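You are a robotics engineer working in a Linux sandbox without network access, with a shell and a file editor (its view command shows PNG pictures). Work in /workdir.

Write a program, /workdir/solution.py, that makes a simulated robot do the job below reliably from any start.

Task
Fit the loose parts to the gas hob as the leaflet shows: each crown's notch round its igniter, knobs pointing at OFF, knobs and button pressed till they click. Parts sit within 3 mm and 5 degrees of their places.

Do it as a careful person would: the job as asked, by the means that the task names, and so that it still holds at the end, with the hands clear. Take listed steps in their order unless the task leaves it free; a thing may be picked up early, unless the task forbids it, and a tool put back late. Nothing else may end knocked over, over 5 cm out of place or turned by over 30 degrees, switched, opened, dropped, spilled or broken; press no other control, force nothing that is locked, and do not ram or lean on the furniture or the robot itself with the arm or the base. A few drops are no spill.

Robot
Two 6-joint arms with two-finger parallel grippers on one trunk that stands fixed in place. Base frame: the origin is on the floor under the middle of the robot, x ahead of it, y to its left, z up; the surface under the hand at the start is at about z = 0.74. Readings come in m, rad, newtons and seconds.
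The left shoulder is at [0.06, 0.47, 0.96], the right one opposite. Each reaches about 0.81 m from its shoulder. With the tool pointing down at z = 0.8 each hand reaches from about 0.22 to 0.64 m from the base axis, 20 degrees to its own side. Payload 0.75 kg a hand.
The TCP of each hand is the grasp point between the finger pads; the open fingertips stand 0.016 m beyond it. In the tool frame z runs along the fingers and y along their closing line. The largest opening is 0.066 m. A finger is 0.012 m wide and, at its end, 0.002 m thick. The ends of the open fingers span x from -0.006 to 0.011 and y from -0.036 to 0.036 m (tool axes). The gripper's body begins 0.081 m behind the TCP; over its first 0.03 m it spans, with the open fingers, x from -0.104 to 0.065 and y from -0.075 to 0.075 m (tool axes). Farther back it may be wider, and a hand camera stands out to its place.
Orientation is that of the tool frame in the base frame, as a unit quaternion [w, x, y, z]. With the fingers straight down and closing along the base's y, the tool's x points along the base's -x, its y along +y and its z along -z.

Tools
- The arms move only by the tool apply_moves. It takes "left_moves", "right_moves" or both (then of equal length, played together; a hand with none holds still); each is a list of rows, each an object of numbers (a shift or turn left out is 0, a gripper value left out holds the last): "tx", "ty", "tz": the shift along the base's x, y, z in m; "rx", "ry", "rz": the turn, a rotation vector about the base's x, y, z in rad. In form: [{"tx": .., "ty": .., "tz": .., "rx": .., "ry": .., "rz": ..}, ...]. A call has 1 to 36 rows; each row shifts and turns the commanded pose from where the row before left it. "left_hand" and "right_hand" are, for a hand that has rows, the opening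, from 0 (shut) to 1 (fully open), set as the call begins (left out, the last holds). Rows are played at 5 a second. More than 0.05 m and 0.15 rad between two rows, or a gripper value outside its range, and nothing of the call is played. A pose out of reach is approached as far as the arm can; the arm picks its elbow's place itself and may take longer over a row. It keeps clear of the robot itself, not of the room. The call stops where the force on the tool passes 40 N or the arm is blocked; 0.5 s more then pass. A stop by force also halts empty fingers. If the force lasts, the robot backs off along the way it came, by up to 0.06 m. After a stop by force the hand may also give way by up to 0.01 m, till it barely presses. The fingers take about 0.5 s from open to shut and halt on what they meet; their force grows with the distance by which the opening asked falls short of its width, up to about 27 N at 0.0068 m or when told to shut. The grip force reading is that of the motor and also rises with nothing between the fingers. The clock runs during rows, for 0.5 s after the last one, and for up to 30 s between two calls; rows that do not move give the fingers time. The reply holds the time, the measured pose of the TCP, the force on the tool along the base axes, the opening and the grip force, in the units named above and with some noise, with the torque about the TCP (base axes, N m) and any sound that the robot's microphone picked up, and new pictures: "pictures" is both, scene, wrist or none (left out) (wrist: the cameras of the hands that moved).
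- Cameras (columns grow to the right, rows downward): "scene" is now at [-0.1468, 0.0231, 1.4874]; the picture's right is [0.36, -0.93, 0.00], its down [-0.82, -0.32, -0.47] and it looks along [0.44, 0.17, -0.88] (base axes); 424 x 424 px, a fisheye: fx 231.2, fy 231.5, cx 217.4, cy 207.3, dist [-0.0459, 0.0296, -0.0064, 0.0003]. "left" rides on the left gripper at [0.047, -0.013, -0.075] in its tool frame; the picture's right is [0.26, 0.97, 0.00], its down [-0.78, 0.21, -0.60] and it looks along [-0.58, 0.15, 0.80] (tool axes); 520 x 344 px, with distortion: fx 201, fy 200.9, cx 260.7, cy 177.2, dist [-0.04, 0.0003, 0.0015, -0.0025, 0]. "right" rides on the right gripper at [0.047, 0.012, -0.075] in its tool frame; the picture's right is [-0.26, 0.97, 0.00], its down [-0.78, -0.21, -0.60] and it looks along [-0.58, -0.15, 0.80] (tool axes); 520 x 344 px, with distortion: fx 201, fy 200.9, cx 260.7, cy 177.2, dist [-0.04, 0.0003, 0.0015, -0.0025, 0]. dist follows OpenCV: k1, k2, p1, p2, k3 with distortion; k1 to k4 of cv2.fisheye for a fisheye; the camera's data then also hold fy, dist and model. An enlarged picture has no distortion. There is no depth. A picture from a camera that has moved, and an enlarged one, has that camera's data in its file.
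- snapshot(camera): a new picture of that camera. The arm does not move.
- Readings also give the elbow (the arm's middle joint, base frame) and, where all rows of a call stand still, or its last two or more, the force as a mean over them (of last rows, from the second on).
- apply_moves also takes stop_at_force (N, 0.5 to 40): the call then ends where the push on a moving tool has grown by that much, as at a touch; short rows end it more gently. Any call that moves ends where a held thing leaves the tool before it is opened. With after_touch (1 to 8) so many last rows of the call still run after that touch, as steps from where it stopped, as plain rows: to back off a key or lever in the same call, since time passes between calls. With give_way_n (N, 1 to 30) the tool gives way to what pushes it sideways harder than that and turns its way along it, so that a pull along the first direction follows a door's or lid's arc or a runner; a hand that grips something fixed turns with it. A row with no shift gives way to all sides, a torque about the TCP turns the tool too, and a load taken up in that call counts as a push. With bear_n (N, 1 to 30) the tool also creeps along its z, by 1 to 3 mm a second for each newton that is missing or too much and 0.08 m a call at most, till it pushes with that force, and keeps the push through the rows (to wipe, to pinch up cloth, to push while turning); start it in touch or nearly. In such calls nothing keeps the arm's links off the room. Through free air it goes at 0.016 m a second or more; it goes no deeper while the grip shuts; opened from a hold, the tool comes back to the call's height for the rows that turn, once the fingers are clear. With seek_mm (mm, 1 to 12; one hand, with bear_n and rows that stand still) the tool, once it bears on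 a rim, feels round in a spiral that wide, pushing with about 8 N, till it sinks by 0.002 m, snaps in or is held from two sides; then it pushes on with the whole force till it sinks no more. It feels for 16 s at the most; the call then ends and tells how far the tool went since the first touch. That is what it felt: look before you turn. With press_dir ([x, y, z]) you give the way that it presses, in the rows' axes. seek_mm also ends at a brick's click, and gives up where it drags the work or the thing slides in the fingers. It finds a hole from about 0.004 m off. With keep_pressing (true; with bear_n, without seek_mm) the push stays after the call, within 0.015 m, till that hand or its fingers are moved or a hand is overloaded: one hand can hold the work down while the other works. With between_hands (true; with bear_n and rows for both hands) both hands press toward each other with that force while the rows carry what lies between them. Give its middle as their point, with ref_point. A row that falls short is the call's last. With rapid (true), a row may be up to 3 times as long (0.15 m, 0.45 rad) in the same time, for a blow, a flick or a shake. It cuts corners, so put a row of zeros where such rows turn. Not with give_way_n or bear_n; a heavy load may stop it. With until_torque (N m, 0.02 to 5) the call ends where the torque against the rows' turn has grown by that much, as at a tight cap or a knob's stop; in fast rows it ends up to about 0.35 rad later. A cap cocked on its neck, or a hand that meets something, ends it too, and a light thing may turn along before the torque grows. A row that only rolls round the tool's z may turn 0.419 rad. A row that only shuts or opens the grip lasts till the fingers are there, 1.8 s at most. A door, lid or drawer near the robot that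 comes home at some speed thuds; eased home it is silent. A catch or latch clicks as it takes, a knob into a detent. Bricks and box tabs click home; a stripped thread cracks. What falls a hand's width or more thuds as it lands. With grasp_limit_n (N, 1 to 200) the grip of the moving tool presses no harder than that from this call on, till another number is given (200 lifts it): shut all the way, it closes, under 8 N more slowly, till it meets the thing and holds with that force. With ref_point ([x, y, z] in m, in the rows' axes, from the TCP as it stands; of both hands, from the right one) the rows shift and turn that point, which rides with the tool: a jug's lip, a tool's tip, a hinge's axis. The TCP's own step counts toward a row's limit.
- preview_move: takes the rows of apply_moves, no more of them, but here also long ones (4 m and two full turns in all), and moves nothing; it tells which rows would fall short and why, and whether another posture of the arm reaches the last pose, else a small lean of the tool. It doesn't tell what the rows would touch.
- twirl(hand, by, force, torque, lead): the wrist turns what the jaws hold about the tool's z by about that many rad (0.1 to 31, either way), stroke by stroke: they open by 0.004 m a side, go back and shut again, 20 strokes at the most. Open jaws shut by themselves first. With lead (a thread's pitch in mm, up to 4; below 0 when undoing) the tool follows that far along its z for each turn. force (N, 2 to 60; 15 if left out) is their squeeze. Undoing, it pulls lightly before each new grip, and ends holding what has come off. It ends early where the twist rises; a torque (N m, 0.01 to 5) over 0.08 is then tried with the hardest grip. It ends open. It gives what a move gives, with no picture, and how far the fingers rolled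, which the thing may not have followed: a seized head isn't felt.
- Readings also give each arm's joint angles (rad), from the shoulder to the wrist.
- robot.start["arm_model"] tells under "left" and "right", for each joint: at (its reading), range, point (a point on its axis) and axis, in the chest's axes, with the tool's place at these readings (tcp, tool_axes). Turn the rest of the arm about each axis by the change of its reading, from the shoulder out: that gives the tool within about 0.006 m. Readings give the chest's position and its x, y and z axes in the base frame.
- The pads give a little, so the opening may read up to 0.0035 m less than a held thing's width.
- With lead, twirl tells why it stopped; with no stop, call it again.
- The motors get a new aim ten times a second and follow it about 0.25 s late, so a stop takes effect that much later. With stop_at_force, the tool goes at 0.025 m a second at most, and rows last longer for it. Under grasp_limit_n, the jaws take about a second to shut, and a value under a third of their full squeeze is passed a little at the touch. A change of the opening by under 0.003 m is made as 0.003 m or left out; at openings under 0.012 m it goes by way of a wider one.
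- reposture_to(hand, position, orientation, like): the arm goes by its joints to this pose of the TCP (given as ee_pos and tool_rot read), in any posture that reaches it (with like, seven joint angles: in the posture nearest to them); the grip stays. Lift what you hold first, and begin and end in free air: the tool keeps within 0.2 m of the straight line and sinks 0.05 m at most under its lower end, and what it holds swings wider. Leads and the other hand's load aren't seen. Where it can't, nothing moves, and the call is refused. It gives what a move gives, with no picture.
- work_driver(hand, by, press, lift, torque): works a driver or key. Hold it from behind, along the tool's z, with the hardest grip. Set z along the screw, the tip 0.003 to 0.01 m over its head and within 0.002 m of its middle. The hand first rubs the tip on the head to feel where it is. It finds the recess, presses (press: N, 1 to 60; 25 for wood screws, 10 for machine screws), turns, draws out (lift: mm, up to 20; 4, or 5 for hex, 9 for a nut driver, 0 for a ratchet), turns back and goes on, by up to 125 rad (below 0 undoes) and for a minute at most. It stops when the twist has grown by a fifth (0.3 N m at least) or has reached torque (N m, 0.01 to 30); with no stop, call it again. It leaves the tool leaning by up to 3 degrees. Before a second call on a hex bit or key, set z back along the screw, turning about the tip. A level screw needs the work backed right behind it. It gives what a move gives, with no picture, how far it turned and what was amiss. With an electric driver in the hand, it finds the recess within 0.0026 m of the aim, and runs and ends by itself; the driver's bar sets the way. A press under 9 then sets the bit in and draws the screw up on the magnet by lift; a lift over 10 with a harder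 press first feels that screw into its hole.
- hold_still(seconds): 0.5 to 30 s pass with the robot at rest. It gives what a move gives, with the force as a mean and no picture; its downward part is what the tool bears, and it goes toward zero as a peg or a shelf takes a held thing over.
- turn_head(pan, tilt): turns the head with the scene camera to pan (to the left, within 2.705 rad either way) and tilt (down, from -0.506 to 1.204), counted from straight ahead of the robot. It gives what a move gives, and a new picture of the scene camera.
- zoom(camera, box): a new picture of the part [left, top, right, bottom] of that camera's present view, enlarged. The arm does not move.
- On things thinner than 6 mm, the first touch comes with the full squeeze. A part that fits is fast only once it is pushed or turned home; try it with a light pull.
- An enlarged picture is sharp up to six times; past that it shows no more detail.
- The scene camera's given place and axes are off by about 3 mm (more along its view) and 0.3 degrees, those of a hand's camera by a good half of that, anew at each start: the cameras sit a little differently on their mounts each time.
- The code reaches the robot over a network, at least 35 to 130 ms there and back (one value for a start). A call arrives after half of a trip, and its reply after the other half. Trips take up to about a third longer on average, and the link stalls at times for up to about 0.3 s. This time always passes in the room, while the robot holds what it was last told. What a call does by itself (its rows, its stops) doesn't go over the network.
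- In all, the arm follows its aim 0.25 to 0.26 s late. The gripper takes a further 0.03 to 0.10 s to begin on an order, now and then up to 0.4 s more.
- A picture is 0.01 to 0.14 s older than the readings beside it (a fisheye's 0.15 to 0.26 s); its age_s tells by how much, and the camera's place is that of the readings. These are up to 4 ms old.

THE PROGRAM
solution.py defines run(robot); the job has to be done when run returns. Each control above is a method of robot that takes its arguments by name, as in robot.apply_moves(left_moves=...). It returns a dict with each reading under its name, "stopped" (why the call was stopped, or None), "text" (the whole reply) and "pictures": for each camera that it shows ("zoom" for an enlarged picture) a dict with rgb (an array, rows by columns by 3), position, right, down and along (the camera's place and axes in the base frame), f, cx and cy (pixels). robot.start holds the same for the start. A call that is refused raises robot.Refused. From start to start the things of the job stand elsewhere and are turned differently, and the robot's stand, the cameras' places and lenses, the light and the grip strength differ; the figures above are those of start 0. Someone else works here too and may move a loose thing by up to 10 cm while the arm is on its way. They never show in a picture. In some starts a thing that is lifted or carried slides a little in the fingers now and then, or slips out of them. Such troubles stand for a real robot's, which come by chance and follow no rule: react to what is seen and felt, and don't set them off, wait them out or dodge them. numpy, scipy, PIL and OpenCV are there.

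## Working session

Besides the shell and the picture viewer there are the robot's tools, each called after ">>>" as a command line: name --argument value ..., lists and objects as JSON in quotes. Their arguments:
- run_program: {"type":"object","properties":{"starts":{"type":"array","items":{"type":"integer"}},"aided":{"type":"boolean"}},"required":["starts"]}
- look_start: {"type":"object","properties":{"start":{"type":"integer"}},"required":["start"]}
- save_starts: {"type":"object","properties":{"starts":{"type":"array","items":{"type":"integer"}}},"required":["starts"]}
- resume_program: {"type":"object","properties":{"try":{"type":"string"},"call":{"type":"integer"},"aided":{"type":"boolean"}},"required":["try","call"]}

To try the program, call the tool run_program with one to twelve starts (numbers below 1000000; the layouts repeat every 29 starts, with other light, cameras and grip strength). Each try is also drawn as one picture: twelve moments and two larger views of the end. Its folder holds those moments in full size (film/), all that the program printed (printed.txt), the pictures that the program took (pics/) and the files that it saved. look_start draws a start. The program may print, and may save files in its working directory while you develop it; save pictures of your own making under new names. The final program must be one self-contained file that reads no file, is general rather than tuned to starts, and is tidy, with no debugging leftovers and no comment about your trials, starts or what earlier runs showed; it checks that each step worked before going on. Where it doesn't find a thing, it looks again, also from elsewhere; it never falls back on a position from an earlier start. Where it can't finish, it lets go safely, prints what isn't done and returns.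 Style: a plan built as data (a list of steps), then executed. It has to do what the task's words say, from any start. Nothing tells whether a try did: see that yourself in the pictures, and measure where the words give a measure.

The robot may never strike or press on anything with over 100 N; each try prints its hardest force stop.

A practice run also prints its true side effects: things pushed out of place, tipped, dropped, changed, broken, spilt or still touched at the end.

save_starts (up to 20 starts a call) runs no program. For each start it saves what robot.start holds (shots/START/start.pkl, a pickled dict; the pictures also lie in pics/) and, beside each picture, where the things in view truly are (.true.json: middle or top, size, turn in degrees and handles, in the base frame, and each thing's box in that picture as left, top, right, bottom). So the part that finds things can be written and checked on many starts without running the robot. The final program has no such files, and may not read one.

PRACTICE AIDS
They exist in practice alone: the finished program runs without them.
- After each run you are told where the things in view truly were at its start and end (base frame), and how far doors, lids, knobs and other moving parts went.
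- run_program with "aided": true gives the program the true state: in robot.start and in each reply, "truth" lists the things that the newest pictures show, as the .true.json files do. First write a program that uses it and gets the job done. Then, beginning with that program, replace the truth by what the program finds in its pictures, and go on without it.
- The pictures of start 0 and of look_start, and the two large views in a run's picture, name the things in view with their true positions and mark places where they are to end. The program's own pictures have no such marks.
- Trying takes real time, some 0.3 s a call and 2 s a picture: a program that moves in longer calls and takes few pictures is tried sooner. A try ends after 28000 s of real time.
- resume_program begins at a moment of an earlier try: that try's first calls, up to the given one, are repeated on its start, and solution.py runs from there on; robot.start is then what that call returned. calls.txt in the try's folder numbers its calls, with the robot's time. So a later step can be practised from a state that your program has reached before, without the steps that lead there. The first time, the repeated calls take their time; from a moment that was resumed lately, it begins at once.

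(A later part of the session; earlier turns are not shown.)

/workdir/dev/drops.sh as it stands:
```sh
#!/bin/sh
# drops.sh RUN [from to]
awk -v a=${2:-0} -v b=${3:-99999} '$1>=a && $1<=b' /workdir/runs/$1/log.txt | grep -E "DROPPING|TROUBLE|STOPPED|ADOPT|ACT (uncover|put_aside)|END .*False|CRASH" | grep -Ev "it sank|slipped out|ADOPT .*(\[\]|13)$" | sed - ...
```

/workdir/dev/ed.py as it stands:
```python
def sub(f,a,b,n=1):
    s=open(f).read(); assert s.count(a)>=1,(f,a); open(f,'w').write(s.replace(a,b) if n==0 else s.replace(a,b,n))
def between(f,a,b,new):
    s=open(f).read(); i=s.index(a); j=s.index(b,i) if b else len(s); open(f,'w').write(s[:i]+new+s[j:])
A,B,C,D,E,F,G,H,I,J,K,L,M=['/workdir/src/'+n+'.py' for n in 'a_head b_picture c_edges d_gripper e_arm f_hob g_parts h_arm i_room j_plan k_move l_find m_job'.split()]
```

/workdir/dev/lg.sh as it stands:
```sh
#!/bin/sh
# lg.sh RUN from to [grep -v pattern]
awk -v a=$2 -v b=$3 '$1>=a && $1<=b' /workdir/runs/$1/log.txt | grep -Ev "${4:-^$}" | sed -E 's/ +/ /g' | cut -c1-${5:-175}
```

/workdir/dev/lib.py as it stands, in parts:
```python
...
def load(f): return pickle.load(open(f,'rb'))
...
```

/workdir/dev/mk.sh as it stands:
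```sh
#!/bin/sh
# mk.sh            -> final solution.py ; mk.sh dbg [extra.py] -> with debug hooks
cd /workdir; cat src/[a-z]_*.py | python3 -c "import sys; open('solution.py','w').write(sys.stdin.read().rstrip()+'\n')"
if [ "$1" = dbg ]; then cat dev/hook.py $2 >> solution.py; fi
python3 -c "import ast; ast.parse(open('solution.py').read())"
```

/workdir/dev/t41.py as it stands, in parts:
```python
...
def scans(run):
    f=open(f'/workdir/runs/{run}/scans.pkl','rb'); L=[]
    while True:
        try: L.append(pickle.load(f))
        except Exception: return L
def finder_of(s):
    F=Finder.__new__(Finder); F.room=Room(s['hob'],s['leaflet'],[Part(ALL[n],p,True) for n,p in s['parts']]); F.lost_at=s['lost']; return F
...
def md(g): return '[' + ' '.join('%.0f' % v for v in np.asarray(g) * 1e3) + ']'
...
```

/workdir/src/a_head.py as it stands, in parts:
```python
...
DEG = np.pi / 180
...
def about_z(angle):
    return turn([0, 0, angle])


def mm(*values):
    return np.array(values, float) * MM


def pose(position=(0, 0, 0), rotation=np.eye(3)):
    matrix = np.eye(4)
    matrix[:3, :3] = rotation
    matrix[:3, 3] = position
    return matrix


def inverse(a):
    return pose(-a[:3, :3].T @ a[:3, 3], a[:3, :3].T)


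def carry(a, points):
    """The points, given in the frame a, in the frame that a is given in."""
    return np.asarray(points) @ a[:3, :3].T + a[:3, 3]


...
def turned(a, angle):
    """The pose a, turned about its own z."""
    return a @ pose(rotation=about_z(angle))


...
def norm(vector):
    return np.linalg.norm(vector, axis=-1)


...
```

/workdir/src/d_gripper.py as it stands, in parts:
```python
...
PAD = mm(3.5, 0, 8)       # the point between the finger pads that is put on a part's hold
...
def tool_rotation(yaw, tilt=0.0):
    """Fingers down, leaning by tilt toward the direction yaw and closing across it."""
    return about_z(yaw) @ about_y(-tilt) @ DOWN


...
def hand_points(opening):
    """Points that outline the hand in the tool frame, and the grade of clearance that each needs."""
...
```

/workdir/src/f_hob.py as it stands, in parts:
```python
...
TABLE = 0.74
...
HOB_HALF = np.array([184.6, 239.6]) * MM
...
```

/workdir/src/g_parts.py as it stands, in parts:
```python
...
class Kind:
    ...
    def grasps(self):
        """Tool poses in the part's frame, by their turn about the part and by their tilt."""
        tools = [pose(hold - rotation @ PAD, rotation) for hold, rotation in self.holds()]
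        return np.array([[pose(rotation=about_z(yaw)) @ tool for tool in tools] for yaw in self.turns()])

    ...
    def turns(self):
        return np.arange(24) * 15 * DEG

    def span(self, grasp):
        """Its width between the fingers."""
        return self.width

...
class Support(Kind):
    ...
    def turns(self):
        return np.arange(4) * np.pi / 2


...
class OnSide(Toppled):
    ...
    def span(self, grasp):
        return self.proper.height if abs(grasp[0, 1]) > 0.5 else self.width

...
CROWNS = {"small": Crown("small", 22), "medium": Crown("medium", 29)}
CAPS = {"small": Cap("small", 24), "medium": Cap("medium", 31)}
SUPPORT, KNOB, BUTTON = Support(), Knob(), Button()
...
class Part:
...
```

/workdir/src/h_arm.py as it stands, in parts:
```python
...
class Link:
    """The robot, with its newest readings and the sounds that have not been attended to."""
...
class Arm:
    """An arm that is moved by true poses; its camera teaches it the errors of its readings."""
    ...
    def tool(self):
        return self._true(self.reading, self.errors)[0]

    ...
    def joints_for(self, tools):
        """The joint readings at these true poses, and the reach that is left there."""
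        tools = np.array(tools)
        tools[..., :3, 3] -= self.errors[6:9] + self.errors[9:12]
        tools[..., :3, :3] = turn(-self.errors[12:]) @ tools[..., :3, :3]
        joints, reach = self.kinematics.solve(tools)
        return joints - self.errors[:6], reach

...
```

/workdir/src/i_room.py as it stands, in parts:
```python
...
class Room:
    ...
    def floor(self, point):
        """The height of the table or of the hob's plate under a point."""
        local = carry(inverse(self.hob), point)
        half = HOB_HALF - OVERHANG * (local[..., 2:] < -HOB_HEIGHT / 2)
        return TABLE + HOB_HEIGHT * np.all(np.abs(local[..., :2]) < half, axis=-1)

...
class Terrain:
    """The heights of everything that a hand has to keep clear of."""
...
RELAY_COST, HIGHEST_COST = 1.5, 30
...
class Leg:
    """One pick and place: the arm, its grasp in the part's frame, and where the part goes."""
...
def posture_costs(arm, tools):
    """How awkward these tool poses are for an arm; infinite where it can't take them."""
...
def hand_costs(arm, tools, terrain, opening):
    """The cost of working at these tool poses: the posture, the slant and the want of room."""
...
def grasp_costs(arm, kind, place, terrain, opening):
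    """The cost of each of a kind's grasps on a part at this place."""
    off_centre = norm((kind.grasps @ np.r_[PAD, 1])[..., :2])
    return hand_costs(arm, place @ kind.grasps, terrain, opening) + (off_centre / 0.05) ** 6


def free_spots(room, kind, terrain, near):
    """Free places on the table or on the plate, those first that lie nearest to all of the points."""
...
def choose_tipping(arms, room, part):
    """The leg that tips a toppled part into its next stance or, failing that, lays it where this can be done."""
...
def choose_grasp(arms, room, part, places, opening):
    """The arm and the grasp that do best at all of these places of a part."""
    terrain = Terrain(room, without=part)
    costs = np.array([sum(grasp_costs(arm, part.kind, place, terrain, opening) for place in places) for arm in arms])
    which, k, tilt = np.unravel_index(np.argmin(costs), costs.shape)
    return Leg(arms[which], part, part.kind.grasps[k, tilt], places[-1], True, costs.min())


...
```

```bash
cd /workdir; cat > /tmp/e7.py <<'EOF'
exec(open('/workdir/dev/ed.py').read())
between(I, "def choose_tipping(", "def choose_grasp(", '''def choose_tipping(arms, room, part):
    """The leg that tips a toppled part into its next stance, or first lays it where this is easier."""
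    kind, terrain, legs = part.kind, Terrain(room, without=part), []
    spots = free_spots(room, kind, terrain, [part.place[:3, 3]])[::3]
    places = np.array([turned(place, yaw) for place in spots for yaw in np.arange(12) * 30 * DEG])
    away = norm(places[:, None, :3, 3] - part.place[:3, 3])

    def costs_at(goals, grasps):
        return {arm: np.stack([hand_costs(arm, goals @ grasp, terrain, kind.release) for grasp in grasps], axis=1)
                for arm in arms}

    tips, lays = costs_at(places @ kind.tipped, kind.grasps[0]), costs_at(places, kind.grasps[0])
    if kind.next_stance is not kind.proper:
        again = costs_at(places, kind.next_stance.grasps[0, :1])
        tips = {arm: tips[arm] + again[arm] for arm in arms}
    onward = RELAY_COST + np.min([(lays[arm] + tips[arm].min(axis=0)).min(axis=1, keepdims=True) for arm in arms], axis=0)
    for arm in arms:
        picks = grasp_costs(arm, kind, part.place, terrain, kind.approach)
        for stance, goals, costs in ((kind.next_stance, places @ kind.tipped, tips[arm]), (kind, places, lays[arm] + onward)):
            total = costs + picks.min(axis=0) + away
            i, tilt = np.unravel_index(np.argmin(total), total.shape)
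            k = np.argmin(picks[:, tilt])
            result = Part(stance, places[i], turn_known=not stance.period)
            goal = turned(goals[i], -kind.turns()[k])
            legs.append(Leg(arm, part, kind.grasps[k, tilt], goal, False, total[i, tilt], result))
    return min(legs, key=lambda leg: leg.cost)


''')
EOF
python3 /tmp/e7.py; cat > dev/t42.py <<'EOF'
import sys; sys.argv=['x']
exec(open('/workdir/dev/t41.py').read())
class R_: pass
def arms_of(run):
    n=int(run.split('start')[-1]); r=R_(); r.start=load(f'/workdir/shots/{n}/start.pkl'); l=Link(r); return [Arm(l,h) for h in ('left','right')]
for run,cases in (('028_start4',[(CROWNS['small'],0,(-141,-635)),(CAPS['medium'],0,(-68,-458)),(KNOB,1,(-60,-241)),(KNOB,0,(-60,-262)),(BUTTON,1,(-60,-238)),(KNOB,1,(-190,-60))]),('028_start3',[(CROWNS['medium'],0,(-59,-102)),(CAPS['small'],0,(-108,-211)),(CAPS['medium'],0,(20,-330)),(KNOB,1,(-60,-241)),(KNOB,1,(-190,-60))])):
    arms=arms_of(run); s=[s for s in scans(run) if s['lost'] is not None][1]; F=finder_of(s); room=F.room; H=inverse(room.hob)
    for kind,k,xy in cases:
        p=carry(room.hob,mm(*xy,0)); p[2]=TABLE if max(np.abs(mm(*xy))-HOB_HALF)>-0.01 else room.floor(p)
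        part=Part(kind.toppled[k],pose(p,about_z(np.pi/2 if xy[0]<-180 else 0)),True)
        for it in range(4):
            t=time.time(); leg=choose_tipping(arms,room,part); tool=part.place@leg.grasp
            print(run,kind.name,type(part.kind).__name__,md(carry(H,part.place[:3,3])),'->',leg.arm.name,type(leg.result.kind).__name__,md(carry(H,leg.result.place[:3,3])),'cost %.1f tilt %.0f span %.0f'%(leg.cost,np.arccos(-tool[2,2])/DEG,part.kind.span(leg.grasp)*1e3),'%.1fs'%(time.time()-t))
            part=leg.result
            if part.kind is kind or leg.cost>30: break
EOF
python3 dev/t42.py
```

```text
028_start4 small crown Upturned [-141 -635 -45] -> right Crown [-130 0 0] cost 5.1 tilt 46 span 26 0.9s
028_start4 medium cap Upturned [-68 -458 -45] -> right Upturned [-69 -500 -45] cost 12.2 tilt 0 span 62 0.8s
028_start4 medium cap Upturned [-69 -500 -45] -> right Cap [-9 -160 0] cost 10.7 tilt 40 span 62 0.7s
028_start4 knob OnSide [-60 -241 -45] -> right OnSide [-78 -160 0] cost 6.2 tilt 40 span 24 5.4s
028_start4 knob OnSide [-78 -160 0] -> right Knob [-98 -180 0] cost 2.0 tilt 40 span 36 5.7s
028_start4 knob OnHead [-60 -262 -45] -> right OnSide [-42 -380 -45] cost 2.9 tilt 30 span 36 1.6s
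028_start4 knob OnSide [-42 -380 -45] -> right Knob [-38 -380 -45] cost 2.1 tilt 40 span 36 5.9s
028_start4 spark button OnSide [-60 -238 -45] -> right OnSide [12 -300 -45] cost 59.7 tilt 16 span 16 7.0s
028_start4 knob OnSide [-190 -60 -45] -> left OnSide [-138 -40 0] cost 5.3 tilt 16 span 24 5.6s
028_start4 knob OnSide [-138 -40 0] -> left Knob [-138 -40 0] cost 1.9 tilt 40 span 36 5.6s
028_start3 medium crown Upturned [-59 -102 0] -> left Crown [-24 160 0] cost 3.8 tilt 43 span 40 0.5s
028_start3 small cap Upturned [-108 -211 0] -> left Cap [4 -200 0] cost 5.0 tilt 20 span 48 0.8s
028_start3 medium cap Upturned [20 -330 -45] -> left Cap [-69 180 0] cost 10.9 tilt 40 span 62 0.6s
028_start3 knob OnSide [-60 -241 -45] -> left OnSide [2 -200 0] cost 35.6 tilt 16 span 24 5.5s
028_start3 knob OnSide [-190 -60 -45] -> left OnSide [-58 -120 0] cost 25.2 tilt 0 span 24 5.4s
028_start3 knob OnSide [-58 -120 0] -> left Knob [-58 -120 0] cost 1.8 tilt 40 span 36 5.8s
```

```bash
cd /workdir; ls runs/023_start62; head -3 runs/023_start62/calls.txt; grep -n -i -E "stop|passed" runs/023_start62/calls.txt | cut -c1-250 | head; grep -n -i -E "stop|passed" runs/023_start58/calls.txt | cut -c1-250 | head; cat dev/chk.py
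```

```text
calls.txt
film
film.png
pics
printed.txt
solution.py
1 6.0 s apply_moves
2 8.2 s apply_moves
3 9.5 s turn_head
import sys,re,glob,numpy as np,collections
D=collections.defaultdict(list)
for pre in sys.argv[1:]:
  for f in sorted(glob.glob(f'runs/{pre}*/log.txt')):
    for l in open(f):
        m=re.match(r'\s*(\d+)\s+CHECK (.*?) (ok|press|REMEDY) \[(.*?)\](.*)',l)
        if not m: continue
        v=np.array(m[4].split(),float); e=re.search(r'ERR \[(.*?)\] (\S+)',m[5])
        e=np.r_[np.array(e[1].split(),float),float(e[2])] if e else np.full(4,np.nan)
        name=m[2].split()[-1]+('' if 'crown' not in m[2] else '')+' '+m[3]
        D[name].append(np.r_[np.hypot(v[0],v[1]),v[2:],np.hypot(e[0],e[1]),e[3]])
np.set_printoptions(precision=1,suppress=True,linewidth=200)
print('name n | side z tilt yaw errside erryaw : min / median / p95 / max')
for k,v in sorted(D.items()):
    v=np.array(v); print('%-14s %3d'%(k,len(v)),np.nanmin(v,0),np.nanmedian(v,0),np.nanpercentile(v,95,0),np.nanmax(v,0))
```

```bash
cd /workdir; cp -r src src_bak5; sh dev/mk.sh dbg
```

```text
(no output)
```

>>> run_program --starts '[62,65,67,58,68,69,70,71,72,73]' --aided true

```text
start 62: the program ran to its end; ended at 1321 s after 914 calls; force stops 0; side effects: none; picture: runs/029_start62/film.png
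truly, at the start (base frame, m): medium burner crown middle [0.697, -0.176, 0.751], turned 15.0 degrees; medium burner cap middle [0.559, -0.311, 0.746], turned -43.0 degrees; pan support middle [0.387, 0.503, 0.763], turned -93.0 degrees; medium burner crown middle [0.456, -0.187, 0.751], turned -168.0 degrees; medium burner cap middle [0.701, -0.3, 0.746], turned -12.0 degrees; pan support middle [0.608, 0.503, 0.763], turned -113.0 degrees; small burner crown middle [0.556, -0.161, 0.751], turned -169.0 degrees; small burner cap middle [0.39, -0.455, 0.746], turned -4.0 degrees; pan support middle [0.57, 0.712, 0.763], turned -91.0 degrees; hob knob middle [0.358, -0.327, 0.752], turned -172.0 degrees; hob knob middle [0.367, -0.192, 0.752], turned -126.0 degrees; hob knob middle [0.468, -0.295, 0.752], turned -138.0 degrees; spark button cap middle [0.632, -0.403, 0.748], turned -131.0 degrees; gas hob middle [0.49, 0.15, 0.773], turned -90.0 degrees
truly, at the end (base frame, m): medium burner crown middle [0.577, 0.014, 0.798], turned -90.0 degrees; medium burner cap middle [0.577, 0.295, 0.81], turned -12.0 degrees; pan support middle [0.402, 0.21, 0.809], turned 179.0 degrees; medium burner crown middle [0.577, 0.295, 0.798], turned -90.0 degrees; medium burner cap middle [0.577, 0.014, 0.81], turned 49.0 degrees; pan support middle [0.579, 0.014, 0.809], turned -90.0 degrees; small burner crown middle [0.401, 0.211, 0.798], turned -91.0 degrees; small burner cap middle [0.401, 0.211, 0.81], turned -49.0 degrees; pan support middle [0.578, 0.295, 0.809], turned -180.0 degrees; hob knob middle [0.352, -0.045, 0.801], turned -90.0 degrees; hob knob middle [0.352, 0.01, 0.801], turned -92.0 degrees; hob knob middle [0.352, 0.065, 0.801], turned -92.0 degrees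; spark button cap middle [0.435, -0.045, 0.797], turned -87.0 degrees

start 65: the program ran to its end; ended at 1333 s after 874 calls; force stops 0; side effects: none; picture: runs/029_start65/film.png
truly, at the start (base frame, m): medium burner crown middle [0.612, -0.088, 0.751], turned 161.0 degrees; medium burner cap middle [0.487, -0.209, 0.746], turned 95.0 degrees; pan support middle [0.386, 0.594, 0.763], turned -92.0 degrees; medium burner crown middle [0.324, -0.083, 0.751], turned 105.0 degrees; medium burner cap middle [0.336, -0.265, 0.746], turned 77.0 degrees; pan support middle [0.651, 0.63, 0.763], turned -120.0 degrees; small burner crown middle [0.447, -0.061, 0.751], turned -87.0 degrees; small burner cap middle [0.542, -0.343, 0.746], turned -10.0 degrees; pan support middle [0.428, 0.803, 0.763], turned -8.0 degrees; hob knob middle [0.389, -0.18, 0.752], turned 157.0 degrees; hob knob middle [0.415, -0.255, 0.752], turned -120.0 degrees; hob knob middle [0.394, -0.383, 0.752], turned 36.0 degrees; spark button cap middle [0.593, -0.285, 0.748], turned -87.0 degrees; gas hob middle [0.49, 0.25, 0.773], turned -90.0 degrees
truly, at the end (base frame, m): medium burner crown middle [0.578, 0.115, 0.798], turned -89.0 degrees; medium burner cap middle [0.579, 0.395, 0.81], turned -160.0 degrees; pan support middle [0.401, 0.31, 0.809], turned -180.0 degrees; medium burner crown middle [0.578, 0.395, 0.798], turned -89.0 degrees; medium burner cap middle [0.577, 0.114, 0.81], turned 123.0 degrees; pan support middle [0.578, 0.115, 0.809], turned -180.0 degrees; small burner crown middle [0.402, 0.309, 0.798], turned -90.0 degrees; small burner cap middle [0.401, 0.309, 0.81], turned 110.0 degrees; pan support middle [0.578, 0.394,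 0.809], turned -90.0 degrees; hob knob middle [0.352, 0.165, 0.801], turned -91.0 degrees; hob knob middle [0.352, 0.11, 0.801], turned -89.0 degrees; hob knob middle [0.352, 0.055, 0.801], turned -90.0 degrees; spark button cap middle [0.435, 0.055, 0.797], turned -81.0 degrees; gas hob middle [0.49, 0.25, 0.773], turned -90.0 degrees

start 67: the program ran to its end; ended at 1120 s after 799 calls; force stops 1, the hardest at 45 N; side effects: none; picture: runs/029_start67/film.png
truly, at the start (base frame, m): medium burner crown middle [0.532, 0.031, 0.751], turned -5.0 degrees; medium burner cap middle [0.286, -0.206, 0.746], turned -32.0 degrees; pan support middle [0.348, 0.725, 0.763], turned -88.0 degrees; medium burner crown middle [0.299, 0.055, 0.751], turned 178.0 degrees; medium burner cap middle [0.549, -0.209, 0.746], turned 112.0 degrees; pan support middle [0.561, 0.704, 0.763], turned -84.0 degrees; small burner crown middle [0.43, 0.023, 0.751], turned -97.0 degrees; small burner cap middle [0.457, -0.066, 0.746], turned -170.0 degrees; pan support middle [0.483, 0.9, 0.763], turned -88.0 degrees; hob knob middle [0.267, -0.041, 0.752], turned -98.0 degrees; hob knob middle [0.326, -0.045, 0.752], turned 94.0 degrees; hob knob middle [0.396, -0.176, 0.752], turned -111.0 degrees; spark button cap middle [0.607, -0.071, 0.748], turned -56.0 degrees; gas hob middle [0.44, 0.35, 0.773], turned -90.0 degrees
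truly, at the end (base frame, m): medium burner crown middle [0.528, 0.216, 0.798], turned -90.0 degrees; medium burner cap middle [0.528, 0.494, 0.81], turned -47.0 degrees; pan support middle [0.528, 0.215, 0.809], turned 180.0 degrees; medium burner crown middle [0.528, 0.494, 0.798], turned -90.0 degrees; medium burner cap middle [0.528, 0.216, 0.81], turned 154.0 degrees; pan support middle [0.352, 0.41, 0.809], turned 180.0 degrees; small burner crown middle [0.352, 0.41, 0.798], turned -90.0 degrees; small burner cap middle [0.351, 0.411, 0.81], turned -111.0 degrees; pan support middle [0.528, 0.496, 0.809], turned -90.0 degrees; hob knob middle [0.302, 0.21, 0.801], turned -90.0 degrees; hob knob middle [0.302, 0.265, 0.801], turned -92.0 degrees; hob knob middle [0.302, 0.155, 0.801], turned -90.0 degrees; spark button cap middle [0.385, 0.155, 0.797], turned 34.0 degrees; gas hob middle [0.44, 0.35, 0.773], turned -90.0 degrees

start 58: the program ran to its end; ended at 2741 s after 1264 calls; force stops 1, the hardest at 42 N; side effects: none; picture: runs/029_start58/film.png
truly, at the start (base frame, m): medium burner crown middle [0.565, -0.045, 0.751], turned -83.0 degrees; medium burner cap middle [0.379, -0.324, 0.746], turned -61.0 degrees; pan support middle [0.342, 0.635, 0.763], turned -93.0 degrees; medium burner crown middle [0.296, -0.009, 0.751], turned -101.0 degrees; medium burner cap middle [0.594, -0.14, 0.746], turned -74.0 degrees; pan support middle [0.513, 0.645, 0.763], turned -98.0 degrees; small burner crown middle [0.455, -0.009, 0.751], turned -142.0 degrees; small burner cap middle [0.358, -0.126, 0.746], turned -170.0 degrees; pan support middle [0.456, 0.842, 0.763], turned 156.0 degrees; hob knob middle [0.274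, -0.134, 0.752], turned -26.0 degrees; hob knob middle [0.331, -0.204, 0.752], turned 177.0 degrees; hob knob middle [0.524, -0.334, 0.752], turned 150.0 degrees; spark button cap middle [0.475, -0.154, 0.748], turned 39.0 degrees; gas hob middle [0.44, 0.3, 0.773], turned -90.0 degrees
truly, at the end (base frame, m): medium burner crown middle [0.656, -0.023, 0.751], turned -83.0 degrees; medium burner cap middle [0.527, 0.444, 0.81], turned 36.0 degrees; pan support middle [0.351, 0.36, 0.809], turned -180.0 degrees; medium burner crown middle [0.527, 0.444, 0.798], turned -90.0 degrees; medium burner cap middle [0.594, -0.14, 0.746], turned -74.0 degrees; pan support middle [0.529, 0.445, 0.809], turned 180.0 degrees; small burner crown middle [0.353, 0.36, 0.798], turned -90.0 degrees; small burner cap middle [0.352, 0.36, 0.81], turned -110.0 degrees; pan support middle [0.456, 0.842, 0.763], turned 156.0 degrees; hob knob middle [0.302, 0.16, 0.801], turned -89.0 degrees; hob knob middle [0.302, 0.105, 0.801], turned -90.0 degrees; hob knob middle [0.302, 0.215, 0.801], turned -90.0 degrees; spark button cap middle [0.385, 0.105, 0.797], turned 68.0 degrees; gas hob middle [0.44, 0.3, 0.773], turned -90.0 degrees
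Not done: rear right crown (no medium crown was found that a hand can get at)
Not done: rear right cap (not seen to be right)
Not done: rear right pan support (not seen to be right)

start 68: the program ran to its end; ended at 1356 s after 915 calls; force stops 0; side effects: none; picture: runs/029_start68/film.png
truly, at the start (base frame, m): medium burner crown middle [0.556, -0.071, 0.751], turned -65.0 degrees; medium burner cap middle [0.67, -0.208, 0.746], turned -118.0 degrees; pan support middle [0.34, 0.617, 0.763], turned -107.0 degrees; medium burner crown middle [0.301, -0.087, 0.751], turned -86.0 degrees; medium burner cap middle [0.466, -0.256, 0.746], turned -96.0 degrees; pan support middle [0.686, 0.585, 0.763], turned -83.0 degrees; small burner crown middle [0.45, -0.082, 0.751], turned -167.0 degrees; small burner cap middle [0.652, -0.35, 0.746], turned -69.0 degrees; pan support middle [0.51, 0.814, 0.763], turned 1.0 degrees; hob knob middle [0.347, -0.339, 0.752], turned 102.0 degrees; hob knob middle [0.289, -0.178, 0.752], turned -147.0 degrees; hob knob middle [0.423, -0.173, 0.752], turned 78.0 degrees; gas hob middle [0.44, 0.25, 0.773], turned -90.0 degrees
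truly, at the end (base frame, m): medium burner crown middle [0.529, 0.115, 0.798], turned -90.0 degrees; medium burner cap middle [0.528, 0.115, 0.81], turned -71.0 degrees; pan support middle [0.352, 0.31, 0.809], turned -179.0 degrees; medium burner crown middle [0.527, 0.395, 0.798], turned -90.0 degrees; medium burner cap middle [0.528, 0.395, 0.81], turned 39.0 degrees; pan support middle [0.529, 0.395, 0.809], turned -90.0 degrees; small burner crown middle [0.353, 0.309, 0.798], turned -91.0 degrees; small burner cap middle [0.353, 0.309, 0.81], turned -7.0 degrees; pan support middle [0.529, 0.114, 0.809], turned -90.0 degrees; hob knob middle [0.302, 0.11, 0.801], turned -90.0 degrees; hob knob middle [0.302, 0.055, 0.801], turned -89.0 degrees; hob knob middle [0.302, 0.165, 0.801], turned -88.0 degrees; spark button cap middle [0.385, 0.055, 0.797], turned -101.0 degrees; gas hob middle [0.44, 0.25, 0.773], turned -90.0 degrees

start 69: the program ran to its end; ended at 1290 s after 895 calls; force stops 1, the hardest at 40 N; side effects: none; picture: runs/029_start69/film.png
truly, at the start (base frame, m): medium burner crown middle [0.616, 0.102, 0.751], turned 174.0 degrees; medium burner cap middle [0.386, -0.2, 0.746], turned -30.0 degrees; pan support middle [0.362, 0.788, 0.763], turned -110.0 degrees; medium burner crown middle [0.309, 0.034, 0.751], turned -149.0 degrees; medium burner cap middle [0.572, -0.092, 0.746], turned 145.0 degrees; pan support middle [0.684, 0.854, 0.763], turned -159.0 degrees; small burner crown middle [0.423, 0.025, 0.751], turned -121.0 degrees; small burner cap middle [0.469, -0.066, 0.746], turned -129.0 degrees; pan support middle [0.379, 1.002, 0.763], turned 175.0 degrees; hob knob middle [0.285,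 -0.182, 0.752], turned 105.0 degrees; hob knob middle [0.28, -0.059, 0.752], turned -123.0 degrees; hob knob middle [0.566, -0.204, 0.752], turned 124.0 degrees; gas hob middle [0.44, 0.4, 0.773], turned -90.0 degrees; gas hob leaflet middle [0.771, 0.429, 0.873], turned -89.0 degrees
truly, at the end (base frame, m): medium burner crown middle [0.528, 0.265, 0.798], turned -89.0 degrees; medium burner cap middle [0.527, 0.545, 0.81], turned 45.0 degrees; pan support middle [0.529, 0.264, 0.809], turned -180.0 degrees; medium burner crown middle [0.527, 0.545, 0.798], turned -90.0 degrees; medium burner cap middle [0.528, 0.265, 0.81], turned -143.0 degrees; pan support middle [0.527, 0.546, 0.809], turned -90.0 degrees; small burner crown middle [0.353, 0.46, 0.798], turned -91.0 degrees; small burner cap middle [0.353, 0.461, 0.81], turned -23.0 degrees; pan support middle [0.353, 0.46, 0.809], turned -90.0 degrees; hob knob middle [0.302, 0.26, 0.801], turned -89.0 degrees; hob knob middle [0.302, 0.315, 0.801], turned -91.0 degrees; hob knob middle [0.302, 0.205, 0.801], turned -90.0 degrees; spark button cap middle [0.385, 0.205, 0.797], turned -137.0 degrees; gas hob middle [0.44, 0.4, 0.773], turned -90.0 degrees

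start 70: the program ran to its end; ended at 1182 s after 864 calls; force stops 0; side effects: none; picture: runs/029_start70/film.png
truly, at the start (base frame, m): medium burner crown middle [0.593, 0.088, 0.751], turned 134.0 degrees; medium burner cap middle [0.517, -0.207, 0.746], turned -65.0 degrees; pan support middle [0.322, 0.787, 0.763], turned -79.0 degrees; medium burner crown middle [0.29, 0.062, 0.751], turned -170.0 degrees; medium burner cap middle [0.566, -0.035, 0.746], turned 135.0 degrees; pan support middle [0.545, 0.788, 0.763], turned -78.0 degrees; small burner crown middle [0.426, 0.036, 0.751], turned 137.0 degrees; small burner cap middle [0.286, -0.034, 0.746], turned -107.0 degrees; pan support middle [0.489, 0.985, 0.763], turned 154.0 degrees; hob knob middle [0.379, -0.068, 0.752], turned -8.0 degrees; hob knob middle [0.32, -0.143, 0.752], turned -12.0 degrees; hob knob middle [0.483, -0.06, 0.752], turned 74.0 degrees; spark button cap middle [0.39, -0.14, 0.748], turned -60.0 degrees; gas hob middle [0.44, 0.4, 0.773], turned -90.0 degrees
truly, at the end (base frame, m): medium burner crown middle [0.529, 0.265, 0.798], turned -91.0 degrees; medium burner cap middle [0.528, 0.545, 0.81], turned -49.0 degrees; pan support middle [0.527, 0.264, 0.809], turned 180.0 degrees; medium burner crown middle [0.528, 0.546, 0.798], turned -90.0 degrees; medium burner cap middle [0.529, 0.265, 0.81], turned -57.0 degrees; pan support middle [0.353, 0.459, 0.809], turned -180.0 degrees; small burner crown middle [0.353, 0.46, 0.798], turned -92.0 degrees; small burner cap middle [0.353, 0.459, 0.81], turned 178.0 degrees; pan support middle [0.528, 0.545, 0.809], turned 90.0 degrees; hob knob middle [0.302, 0.315, 0.801], turned -91.0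 degrees; hob knob middle [0.302, 0.26, 0.801], turned -89.0 degrees; hob knob middle [0.302, 0.205, 0.801], turned -90.0 degrees; spark button cap middle [0.385, 0.205, 0.797], turned -59.0 degrees; gas hob middle [0.441, 0.4, 0.773], turned -90.0 degrees

start 71: the program ran to its end; ended at 1352 s after 946 calls; force stops 0; side effects: none; picture: runs/029_start71/film.png
truly, at the start (base frame, m): medium burner crown middle [0.563, -0.024, 0.751], turned 177.0 degrees; medium burner cap middle [0.684, -0.155, 0.746], turned -39.0 degrees; pan support middle [0.38, 0.657, 0.763], turned -84.0 degrees; medium burner crown middle [0.35, -0.017, 0.751], turned -134.0 degrees; medium burner cap middle [0.447, -0.315, 0.746], turned -58.0 degrees; pan support middle [0.57, 0.643, 0.763], turned -78.0 degrees; small burner crown middle [0.468, -0.007, 0.751], turned -103.0 degrees; small burner cap middle [0.359, -0.128, 0.746], turned -14.0 degrees; pan support middle [0.44, 0.853, 0.763], turned -137.0 degrees; hob knob middle [0.308, -0.205, 0.752], turned -171.0 degrees; hob knob middle [0.427, -0.207, 0.752], turned 39.0 degrees; hob knob middle [0.511, -0.176, 0.752], turned -145.0 degrees; spark button cap middle [0.481, -0.117, 0.748], turned -44.0 degrees; gas hob middle [0.49, 0.3, 0.773], turned -90.0 degrees
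truly, at the end (base frame, m): medium burner crown middle [0.579, 0.164, 0.798], turned -90.0 degrees; medium burner cap middle [0.579, 0.164, 0.81], turned 80.0 degrees; pan support middle [0.401, 0.36, 0.809], turned -180.0 degrees; medium burner crown middle [0.578, 0.445, 0.798], turned -90.0 degrees; medium burner cap middle [0.578, 0.444, 0.81], turned 48.0 degrees; pan support middle [0.578, 0.444, 0.809], turned -180.0 degrees; small burner crown middle [0.402, 0.36, 0.798], turned -90.0 degrees; small burner cap middle [0.402, 0.36, 0.81], turned 107.0 degrees; pan support middle [0.578, 0.164, 0.809], turned 90.0 degrees; hob knob middle [0.352, 0.105, 0.801], turned -90.0 degrees; hob knob middle [0.352, 0.215, 0.801], turned -87.0 degrees; hob knob middle [0.352, 0.16, 0.801], turned -89.0 degrees; spark button cap middle [0.435, 0.105, 0.797], turned -16.0 degrees; gas hob middle [0.49, 0.3, 0.773], turned -90.0 degrees

start 72: the program ran to its end; ended at 1422 s after 966 calls; force stops 1, the hardest at 47 N; side effects: none; picture: runs/029_start72/film.png
truly, at the start (base frame, m): medium burner crown middle [0.586, -0.029, 0.751], turned -94.0 degrees; medium burner cap middle [0.385, -0.114, 0.746], turned -87.0 degrees; pan support middle [0.359, 0.735, 0.763], turned 95.0 degrees; medium burner crown middle [0.288, -0.02, 0.751], turned -116.0 degrees; medium burner cap middle [0.689, -0.219, 0.746], turned -20.0 degrees; pan support middle [0.583, 0.654, 0.763], turned 76.0 degrees; small burner crown middle [0.486, -0.068, 0.751], turned -60.0 degrees; small burner cap middle [0.588, -0.297, 0.746], turned -174.0 degrees; pan support middle [0.555, 0.872, 0.763], turned -86.0 degrees; hob knob middle [0.288, -0.137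, 0.752], turned 11.0 degrees; hob knob middle [0.434, -0.325, 0.752], turned 107.0 degrees; hob knob middle [0.416, -0.227, 0.752], turned -64.0 degrees; spark button cap middle [0.334, -0.285, 0.748], turned -128.0 degrees; gas hob middle [0.44, 0.3, 0.773], turned -90.0 degrees
truly, at the end (base frame, m): medium burner crown middle [0.529, 0.164, 0.798], turned -90.0 degrees; medium burner cap middle [0.528, 0.442, 0.81], turned 2.0 degrees; pan support middle [0.353, 0.359, 0.809], turned 0.0 degrees; medium burner crown middle [0.528, 0.442, 0.798], turned -90.0 degrees; medium burner cap middle [0.529, 0.164, 0.81], turned 85.0 degrees; pan support middle [0.528, 0.163, 0.809], turned 0.0 degrees; small burner crown middle [0.351, 0.359, 0.798], turned -90.0 degrees; small burner cap middle [0.351, 0.36, 0.81], turned -70.0 degrees; pan support middle [0.528, 0.444, 0.809], turned -90.0 degrees; hob knob middle [0.301, 0.104, 0.801], turned -88.0 degrees; hob knob middle [0.301, 0.159, 0.801], turned -90.0 degrees; hob knob middle [0.302, 0.214, 0.801], turned -90.0 degrees; spark button cap middle [0.384, 0.103, 0.797], turned -113.0 degrees; gas hob middle [0.44, 0.298, 0.773], turned -90.0 degrees

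start 73: the program ran to its end; ended at 1472 s after 963 calls; force stops 0; side effects: none; picture: runs/029_start73/film.png
truly, at the start (base frame, m): medium burner crown middle [0.567, -0.052, 0.751], turned -105.0 degrees; medium burner cap middle [0.473, -0.186, 0.746], turned -91.0 degrees; pan support middle [0.401, 0.627, 0.763], turned -90.0 degrees; medium burner crown middle [0.336, -0.087, 0.751], turned 65.0 degrees; medium burner cap middle [0.674, -0.147, 0.746], turned 180.0 degrees; pan support middle [0.615, 0.604, 0.763], turned -84.0 degrees; small burner crown middle [0.448, -0.084, 0.751], turned -130.0 degrees; small burner cap middle [0.565, -0.161, 0.746], turned -86.0 degrees; pan support middle [0.633, 0.816, 0.763], turned 4.0 degrees; hob knob middle [0.322, -0.184, 0.752], turned -151.0 degrees; hob knob middle [0.345, -0.262, 0.752], turned -165.0 degrees; hob knob middle [0.629, -0.262, 0.752], turned -108.0 degrees; spark button cap middle [0.461, -0.343, 0.748], turned 8.0 degrees; gas hob middle [0.49, 0.25, 0.773], turned -90.0 degrees
truly, at the end (base frame, m): medium burner crown middle [0.578, 0.114, 0.798], turned -90.0 degrees; medium burner cap middle [0.576, 0.394, 0.81], turned -46.0 degrees; pan support middle [0.402, 0.309, 0.809], turned -180.0 degrees; medium burner crown middle [0.577, 0.395, 0.798], turned -89.0 degrees; medium burner cap middle [0.579, 0.114, 0.81], turned -48.0 degrees; pan support middle [0.578, 0.114, 0.809], turned 180.0 degrees; small burner crown middle [0.401, 0.31, 0.798], turned -90.0 degrees; small burner cap middle [0.4, 0.31, 0.81], turned 19.0 degrees; pan support middle [0.579, 0.395, 0.809], turned 0.0 degrees; hob knob middle [0.352, 0.165, 0.801], turned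 -89.0 degrees; hob knob middle [0.352, 0.11, 0.801], turned -89.0 degrees; hob knob middle [0.352, 0.055, 0.801], turned -91.0 degrees; spark button cap middle [0.435, 0.055, 0.797], turned 82.0 degrees; gas hob middle [0.49, 0.25, 0.773], turned -90.0 degrees
```

```bash
cd /workdir; for r in runs/029_start*; do r=$(basename $r); echo "== $r $(sh dev/drops.sh $r | tr '\n' ' ' | cut -c1-900)"; done; grep -E "HOB" runs/029_start58/log.txt | cut -c1-150
```

```text
== 029_start58  | 94 STOPPED  row 16 left hand: the held thing left the tool | 95 T small crown lost | 103 ADOPT 1 [small crown, [-63 -19 0 0 0 167]] | 174 T medium crown lost | 179 ADOPT 1 [medium crown, [214 -326 -45 -0 -0 -173]] | 179 T no hand can get at the medium crown | 299 END rear right crown False 892s | 444 T no hand can get at the medium crown | 565 END rear right crown False 1485s | 565 T no hand can get at the medium crown | 686 END rear right crown False 1827s | 846 STOPPED  row 6 left hand: the force on the tool passed its limit at 42 N  |1117 T no hand can get at the medium crown |1238 END rear right crown False 2728s 
== 029_start62  
== 029_start65  | 569 T knob lost | 574 ADOPT 1 [knob, [-193 -347 -45 0 0 -62]] 
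== 029_start67  | 217 T small cap has slid too far in the fingers | 218 ACT put_aside | 505 STOPPED  row 6 left hand: the force on the tool passed its limit at 45 N  
== 029_start68  | 19 ADOPT 33 12 | 68 ADOPT 1 [pan support, [248 331 -45 0 0 -38]] 
== 029_start69  | 19 ADOPT 44 12 | 70 ADOPT 1 [pan support, [240 455 -45 0 0 -23]] | 350 T medium cap lost | 354 ADOPT 2 [medium cap, [106 -441 -45 0 0 -0]] | 519 STOPPED  row 2 left hand: the force on the tool passed its limit at 40 N  
== 029_start70  | 212 T medium cap lost | 216 ADOPT 2 [medium cap, [130 -632 -45 0 0 -0]] 
== 029_start71  
== 029_start72  | 41 T medium crown otherwise x2 | 362 T small cap has slid too far in the fingers | 363 ACT put_aside | 463 STOPPED  row 2 left hand: the force on the tool passed its limit at 47 N  
== 029_start73  | 19 ADOPT 40 12 | 70 ADOPT 1 [pan support, [148 567 -40 0 -0 -41]] 
  32  HOB [0.443  0.2945 0.7855] -0.12 [0.44  0.3   0.773] leaflet [246.8 32.8 -45.5 0.0 0.0 -6.4] [(array([ 0.031, -0.001, -0.002, -0.093, -0.033, -0
```

```bash
cd /workdir; sh dev/lg.sh 029_start58 165 180 " fit | steer " 200; cat > /tmp/q.py <<'EOF'
import sys; sys.argv=['x']
exec(open('/workdir/dev/t41.py').read())
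class R_: pass
r=R_(); r.start=load('/workdir/shots/0/start.pkl'); l=Link(r); arms=[Arm(l,h) for h in ('left','right')]
K=arms[0].kinematics; print('upper',norm(K.upper),'fore',K.forearm,'hand',K.hand,K.shoulder, K.limits)
p=np.array([0.656,-0.023,0.7615])
for arm in arms:
    d=p-arm.kinematics.shoulder; yaw=np.arctan2(d[1],d[0]); print(arm.name,norm(d[:2]))
    for t in (32,40,47,52,56,60):
        R=tool_rotation(yaw,t*DEG); T=pose(p-R@PAD,R); q,reach=arm.joints_for(T)
        pts,gr=hand_points(0.066); low=(carry(T,pts)[:,2]-TABLE)
        print('  ',t,'reach %.0f'%(reach*1e3),q.round(2),'cost',posture_costs(arm,T[None]).round(1),'body low %.0f'%(low[gr==2].min()*1e3))
EOF
python3 /tmp/q.py; grep -h HOB runs/029_start58/log.txt | cut -c100-420
```

```text
 166 MEASURE small crown True True at [-87.6 59.9 800.6] yaw 180.0 tilt 0.3 TRUE [-87.0 60.0 798.0] yaw -180 tilt 0 ERR [-0.6 -0.1 2.6] -0.0
 166 CHECK front crown ok [-0.4 0.1 1.0 0.3 -0.0] [-87.0 60.0 798.0] yaw -180 tilt 0 ERR [-0.6 -0.1 2.6] -0.0
 166 END front crown True 438s
 166 STEP rear right crown
 167 cross left [0.27 0.47 1.08] miss [5.8 -0.7 3.9 -0.6 -0.7 0.2]
 168 cross right [ 0.532 -0.081 0.837] miss [-6.5 -0.0 -10.2 -1.4 1.1 0.4]
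 169 MEASURE medium crown False False at [123.5 -344.7 752.6] yaw -173.1 tilt 0.2 TRUE [184.0 -331.0 751.0] yaw -172 tilt 0 ERR [-60.5 -13.7 1.6] -1.1
 170 cross right [ 0.543 -0.079 0.842] miss [-1.2 -0.2 -11.8 -1.5 2.2 0.1]
 171 MEASURE medium crown False False at [123.5 -344.7 752.6] yaw -173.1 tilt 0.2 TRUE [216.0 -323.0 751.0] yaw -173 tilt 0 ERR [-92.5 -21.7 1.6] -0.1
 172 cross right [ 0.27 -0.47 1.08] miss [2.0 2.5 -1.3 0.4 -0.4 0.0]
 173 cross left [ 0.535 -0.002 0.83 ] miss [-1.5 5.1 -11.9 0.5 0.6 0.1]
 174 MEASURE medium crown False False at [123.5 -344.7 752.6] yaw -173.1 tilt 0.2 TRUE [216.0 -323.0 751.0] yaw -173 tilt 0 ERR [-92.5 -21.7 1.6] -0.1
 174 TROUBLE the medium crown isn't where it was
 174 ACT find
 175 cross left [0.27 0.47 1.08] miss [-0.5 -4.7 7.4 -0.2 -1.0 -0.0]
 176 cross right [ 0.537 -0.106 0.89 ] miss [-4.0 -1.3 -9.5 -0.8 1.0 0.2]
 178 cross right [ 0.617 -0.073 0.83 ] miss [-3.4 0.2 -12.3 -0.9 2.4 0.8]
 179 MEASURE medium crown True True at [214.8 -326.8 751.5] yaw -172.9 tilt 0.0 TRUE [216.0 -323.0 751.0] yaw -173 tilt 0 ERR [-1.2 -3.8 0.5] 0.1
 179 ADOPT 1 sightings -> [('medium crown', '[214.8 -326.8 -45.5 -0.0 -0.0 -173.0]')]
 179 TROUBLE no hand can get at the medium crown
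 179 ACT find
 180 cross right [ 0.574 -0.096 0.865] miss [-1.1 -1.6 -15.9 -0.7 0.6 -0.1]
upper 0.3058520830220969 fore 0.29998723208176403 hand 0.19972828062096903 [0.06 0.47 0.96] [[-3.0543  3.0543]
 [-1.8151  1.2217]
 [ 0.0349  3.1067]
 [-3.0543  3.0543]
 [-1.8326  2.1991]
 [-3.0543  3.0543]]
left 0.7734759207628897
   32 reach -61 [ 0.69  1.41  0.2  -0.    0.98 -0.  ] cost [inf] body low 51
   40 reach -38 [ 0.69  1.43  0.2  -0.    0.82 -0.  ] cost [inf] body low 40
   47 reach -21 [ 0.69  1.46  0.2  -0.    0.66 -0.  ] cost [inf] body low 28
   52 reach -10 [ 0.69  1.49  0.2  -0.    0.55 -0.  ] cost [inf] body low 20
   56 reach -3 [ 0.69  1.51  0.2  -0.    0.46 -0.  ] cost [inf] body low 13
   60 reach 3 [ 0.69  1.42  0.41 -0.    0.26 -0.  ] cost [inf] body low 6
right 0.7450000000000001
   32 reach -33 [ 0.64  1.41  0.2   0.    0.98 -0.  ] cost [inf] body low 51
   40 reach -10 [ 0.64  1.43  0.2   0.    0.81 -0.  ] cost [inf] body low 40
   47 reach 8 [ 0.64  1.31  0.52  0.    0.5  -0.  ] cost [inf] body low 28
   52 reach 18 [ 0.64  1.25  0.69  0.    0.3  -0.  ] cost [inf] body low 20
   56 reach 26 [ 0.64  1.22  0.78  0.    0.16 -0.  ] cost [inf] body low 13
   60 reach 32 [ 0.64  1.21  0.84  0.    0.04 -0.  ] cost [inf] body low 6
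[(array([ 0.031, -0.001, -0.002, -0.093, -0.033, -0.037, -0.003, -0.009, -0.002]), np.float64(0.99)), (array([-0.029, -0.001,  0.001,  0.08 ,  0.022,  0.004,  0.006, -0.011,  0.001]), np.float64(0.97))]
```

```bash
cd /workdir; cat > /tmp/q.py <<'EOF'
import glob,re,numpy as np
out=set()
for f in sorted(glob.glob('/workdir/runs/0[0-2][0-9]_start*/log.txt')):
    n=int(f.split('/')[-2][:3])
    if n in (24,25,26,27,28): continue
    hob=None; lost=None; slip=-99; first={}
    for l in open(f):
        m=re.match(r'\s*(\d+)\s+HOB \[(.*?)\]',l)
        if m: hob=np.array(m[2].split(),float)
        if 'left the tool' in l or 'DROP' in l: slip=int(l.split()[0])
        m=re.match(r"\s*(\d+)\s+MEASURE (.*?) False \w+ at \[(.*?)\]",l)
        if m and int(m[1])-slip>25: lost=(m[2],np.array(m[3].split(),float))
        m=re.match(r"\s*(\d+)\s+ADOPT \d+ sightings -> \[\('(.*?)', '\[(.*?)\]",l)
        if m and lost and hob is not None and lost[0]==m[2]:
            p=np.array(m[3].split(),float)[:2]/1e3+hob[:2]; q=lost[1][:2]/1e3+hob[:2]
            r=lambda p:min(np.hypot(p[0]-.06,p[1]-s*.47) for s in(1,-1))
            out.add((round(r(p),3),round(r(q),3),round(np.hypot(*(p-q)),2),m[2],tuple(p.round(2).tolist()),f.split('/')[-2])); lost=None
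for o in sorted(out)[::-1][:14]: print(*o)
print(len(out))
EOF
python3 /tmp/q.py; sh dev/lg.sh 029_start58 838 850 " fit " 170; echo; sh dev/lg.sh 029_start67 499 507 " fit " 170; echo; sh dev/lg.sh 029_start69 512 521 " fit " 170; echo;  sh dev/lg.sh 029_start72 455 465 " fit " 170
```

```text
0.741 0.658 0.09 medium crown (0.66, -0.03) 029_start58
0.65 0.64 0.06 medium cap (0.55, -0.04) 029_start69
0.612 0.639 0.07 pan support (0.45, 0.95) 017_start5
0.598 0.66 0.09 medium crown (0.48, -0.04) 018_start20
0.585 0.613 0.07 small crown (0.47, 0.06) 018_start21
0.577 0.574 0.06 medium cap (0.57, -0.21) 018_start16
0.573 0.536 0.06 medium cap (0.58, -0.23) 029_start70
0.567 0.569 0.0 spark button (0.38, 0.01) 020_start23
0.566 0.505 0.09 small cap (0.38, -0.0) 021_start40
0.565 0.563 0.0 spark button (0.38, 0.01) 020_start23
0.559 0.56 0.02 spark button (0.44, -0.06) 017_start4
0.554 0.602 0.06 medium crown (0.46, -0.08) 022_start30
0.543 0.559 0.02 spark button (0.42, -0.07) 017_start4
0.542 0.546 0.02 spark button (0.42, -0.07) 017_start4
42
 838 settle True [0.9 0.3 -0.7 0.1 -0.2 -0.1] F [ 0. -2. 5.] n 1
 839 grip 0.0 -> 0.0 [-0.1 0.4 -1.8 -0.1 0.3 0.2]
 840 steer [0.2 0.7 -0.1] dz 0.0 F [-0. -1. 3.]
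 841 steer [0.2 -0.2 0.4] dz -3.5 F [ 0. -2. 5.]
 842 steer [0.2 -0.5 1.9] dz -3.5 F [ 2. -2. 4.]
 843 steer [0.4 -0.5 2.3] dz -2.8 F [ 1. -1. 14.]
 844 push 10 [0.2 -0.0 -0.2 0.0 0.0 -0.0] [-2. 4. 15.]
 845 push 15 [0.0 0.9 -0.3 0.5 -0.3 -1.4] [ 1. -6. 16.]
 846 STOPPED apply_moves stopped in row 6 (left hand): the force on the tool passed its limit at 42 N (the readings are from after the stop); the commanded pose is now th
 846 TEXT heard: snap
 846 push 20 [-0.1 -1.1 -0.6 -1.3 1.0 0.8] [ 4. -2. 0.]
 847 line [-1.4 2.3 -4.3 0.6 0.3 -0.2] F [ 0. 0. -8.] n 1
 848 cross left [0.309 0.222 0.882] miss [0.4 -1.5 2.1 0.7 -0.5 -0.0]
 850 MEASURE knob True True at [-137.7 -84.9 799.8] yaw -0.1 tilt 0.2 TRUE [-138.0 -85.0 801.0] yaw 0 tilt 0 ERR [0.3 0.1 -1.2] -0.1
 850 CHECK left knob ok [0.3 0.2 -1.0 0.2 -0.1] [-138.0 -85.0 801.0] yaw 0 tilt 0 ERR [0.3 0.1 -1.2] -0.1
 850 END left knob True 2038s
 850 STEP middle knob

 499 steer [0.4 -0.1 0.1] dz 0.0 F [-1. 1. 3.]
 500 steer [0.5 -0.7 1.4] dz -3.5 F [ 1. -0. 5.]
 501 steer [-0.2 -0.4 0.5] dz -3.5 F [ 1. -1. 6.]
 502 steer [0.5 -0.9 2.6] dz -2.8 F [ 0. 0. 18.]
 503 push 10 [-0.2 0.0 -0.1 0.2 0.1 0.0] [-4. 4. 15.]
 504 push 15 [-0.4 0.6 -0.0 0.5 0.0 -1.2] [ 7. -7. 15.]
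 505 STOPPED apply_moves stopped in row 6 (left hand): the force on the tool passed its limit at 45 N (the readings are from after the stop); the commanded pose is now th
 505 TEXT heard: snap
 505 push 20 [0.1 -0.3 -0.7 -0.8 -0.0 0.5] [-3. 2. 0.]
 506 line [-0.2 -0.1 -2.8 0.0 0.2 -0.2] F [-0. 0. -7.] n 1
 507 cross left [0.308 0.282 0.885] miss [0.5 -0.2 -0.3 0.7 -0.3 -0.2]

 512 steer [1.3 -0.0 -1.6] dz 0.0 F [5. 2. 0.]
 513 steer [-1.0 -0.1 -1.0] dz 0.0 F [-12. -5. 2.]
 514 steer [-0.1 -0.2 1.0] dz 0.0 F [-19. -7. 3.]
 515 steer [0.5 0.9 3.8] dz -13.2 F [-5. -2. 4.]
 516 steer [-0.1 0.7 -0.6] dz -3.8 F [-13. -5. 3.]
 517 grip 0.0 -> 5.8 [0.0 -0.2 -0.4 -0.1 0.1 -0.0]
 518 line [-4.3 -2.1 -24.1 -1.1 2.2 0.1] F [ 14. 5. -16.] n 1
 519 STOPPED apply_moves stopped in row 2 (left hand): the force on the tool passed its limit at 40 N (the readings are from after the stop); the commanded pose is now th
 519 line [6.6 2.5 -27.1 -1.5 2.3 0.3] F [-20. -7. 0.] n 1
 520 line [-1.9 0.2 -11.9 -0.4 0.5 0.2] F [ 22. 7. -10.] n 1
 521 cross left [0.32 0.059 0.828] miss [3.0 9.9 13.1 0.7 -1.2 -0.2]

 456 settle True [0.7 -0.1 -2.8 0.3 -0.1 0.4] F [ 4. -8. -7.] n 3
 457 MEASURE medium cap True True at [-149.3 -298.0 746.0] yaw 104.9 tilt 0.0 TRUE [-150.0 -299.0 746.0] yaw 85 tilt 0 ERR [0.7 1.0 0.0] 0.0
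 458 settle True [-0.5 0.0 1.2 -0.4 -0.1 0.1] F [ 2. -5. 2.] n 1
 459 steer [-3.2 5.2 -11.1] dz -6.2 F [-1. 3. 5.]
 460 steer [-2.3 4.7 -3.1] dz 0.0 F [-4. 7. 20.]
 461 steer [-1.5 3.9 0.1] dz 0.0 F [-7. 13. 28.]
 462 steer [-0.6 2.6 0.2] dz 0.0 F [-11. 18. 33.]
 463 STOPPED apply_moves stopped in row 2 (left hand): the force on the tool passed its limit at 47 N (the readings are from after the stop); the commanded pose is now th
 463 steer [-0.8 2.6 0.4] dz 0.0 F [ 1. -4. 4.]
 464 steer [-0.8 2.6 -1.0] dz 1.1 F [-3. 3. 5.]
 465 steer [1.0 -1.7 -0.3] dz 1.0 F [ 1. -4. -0.]
```

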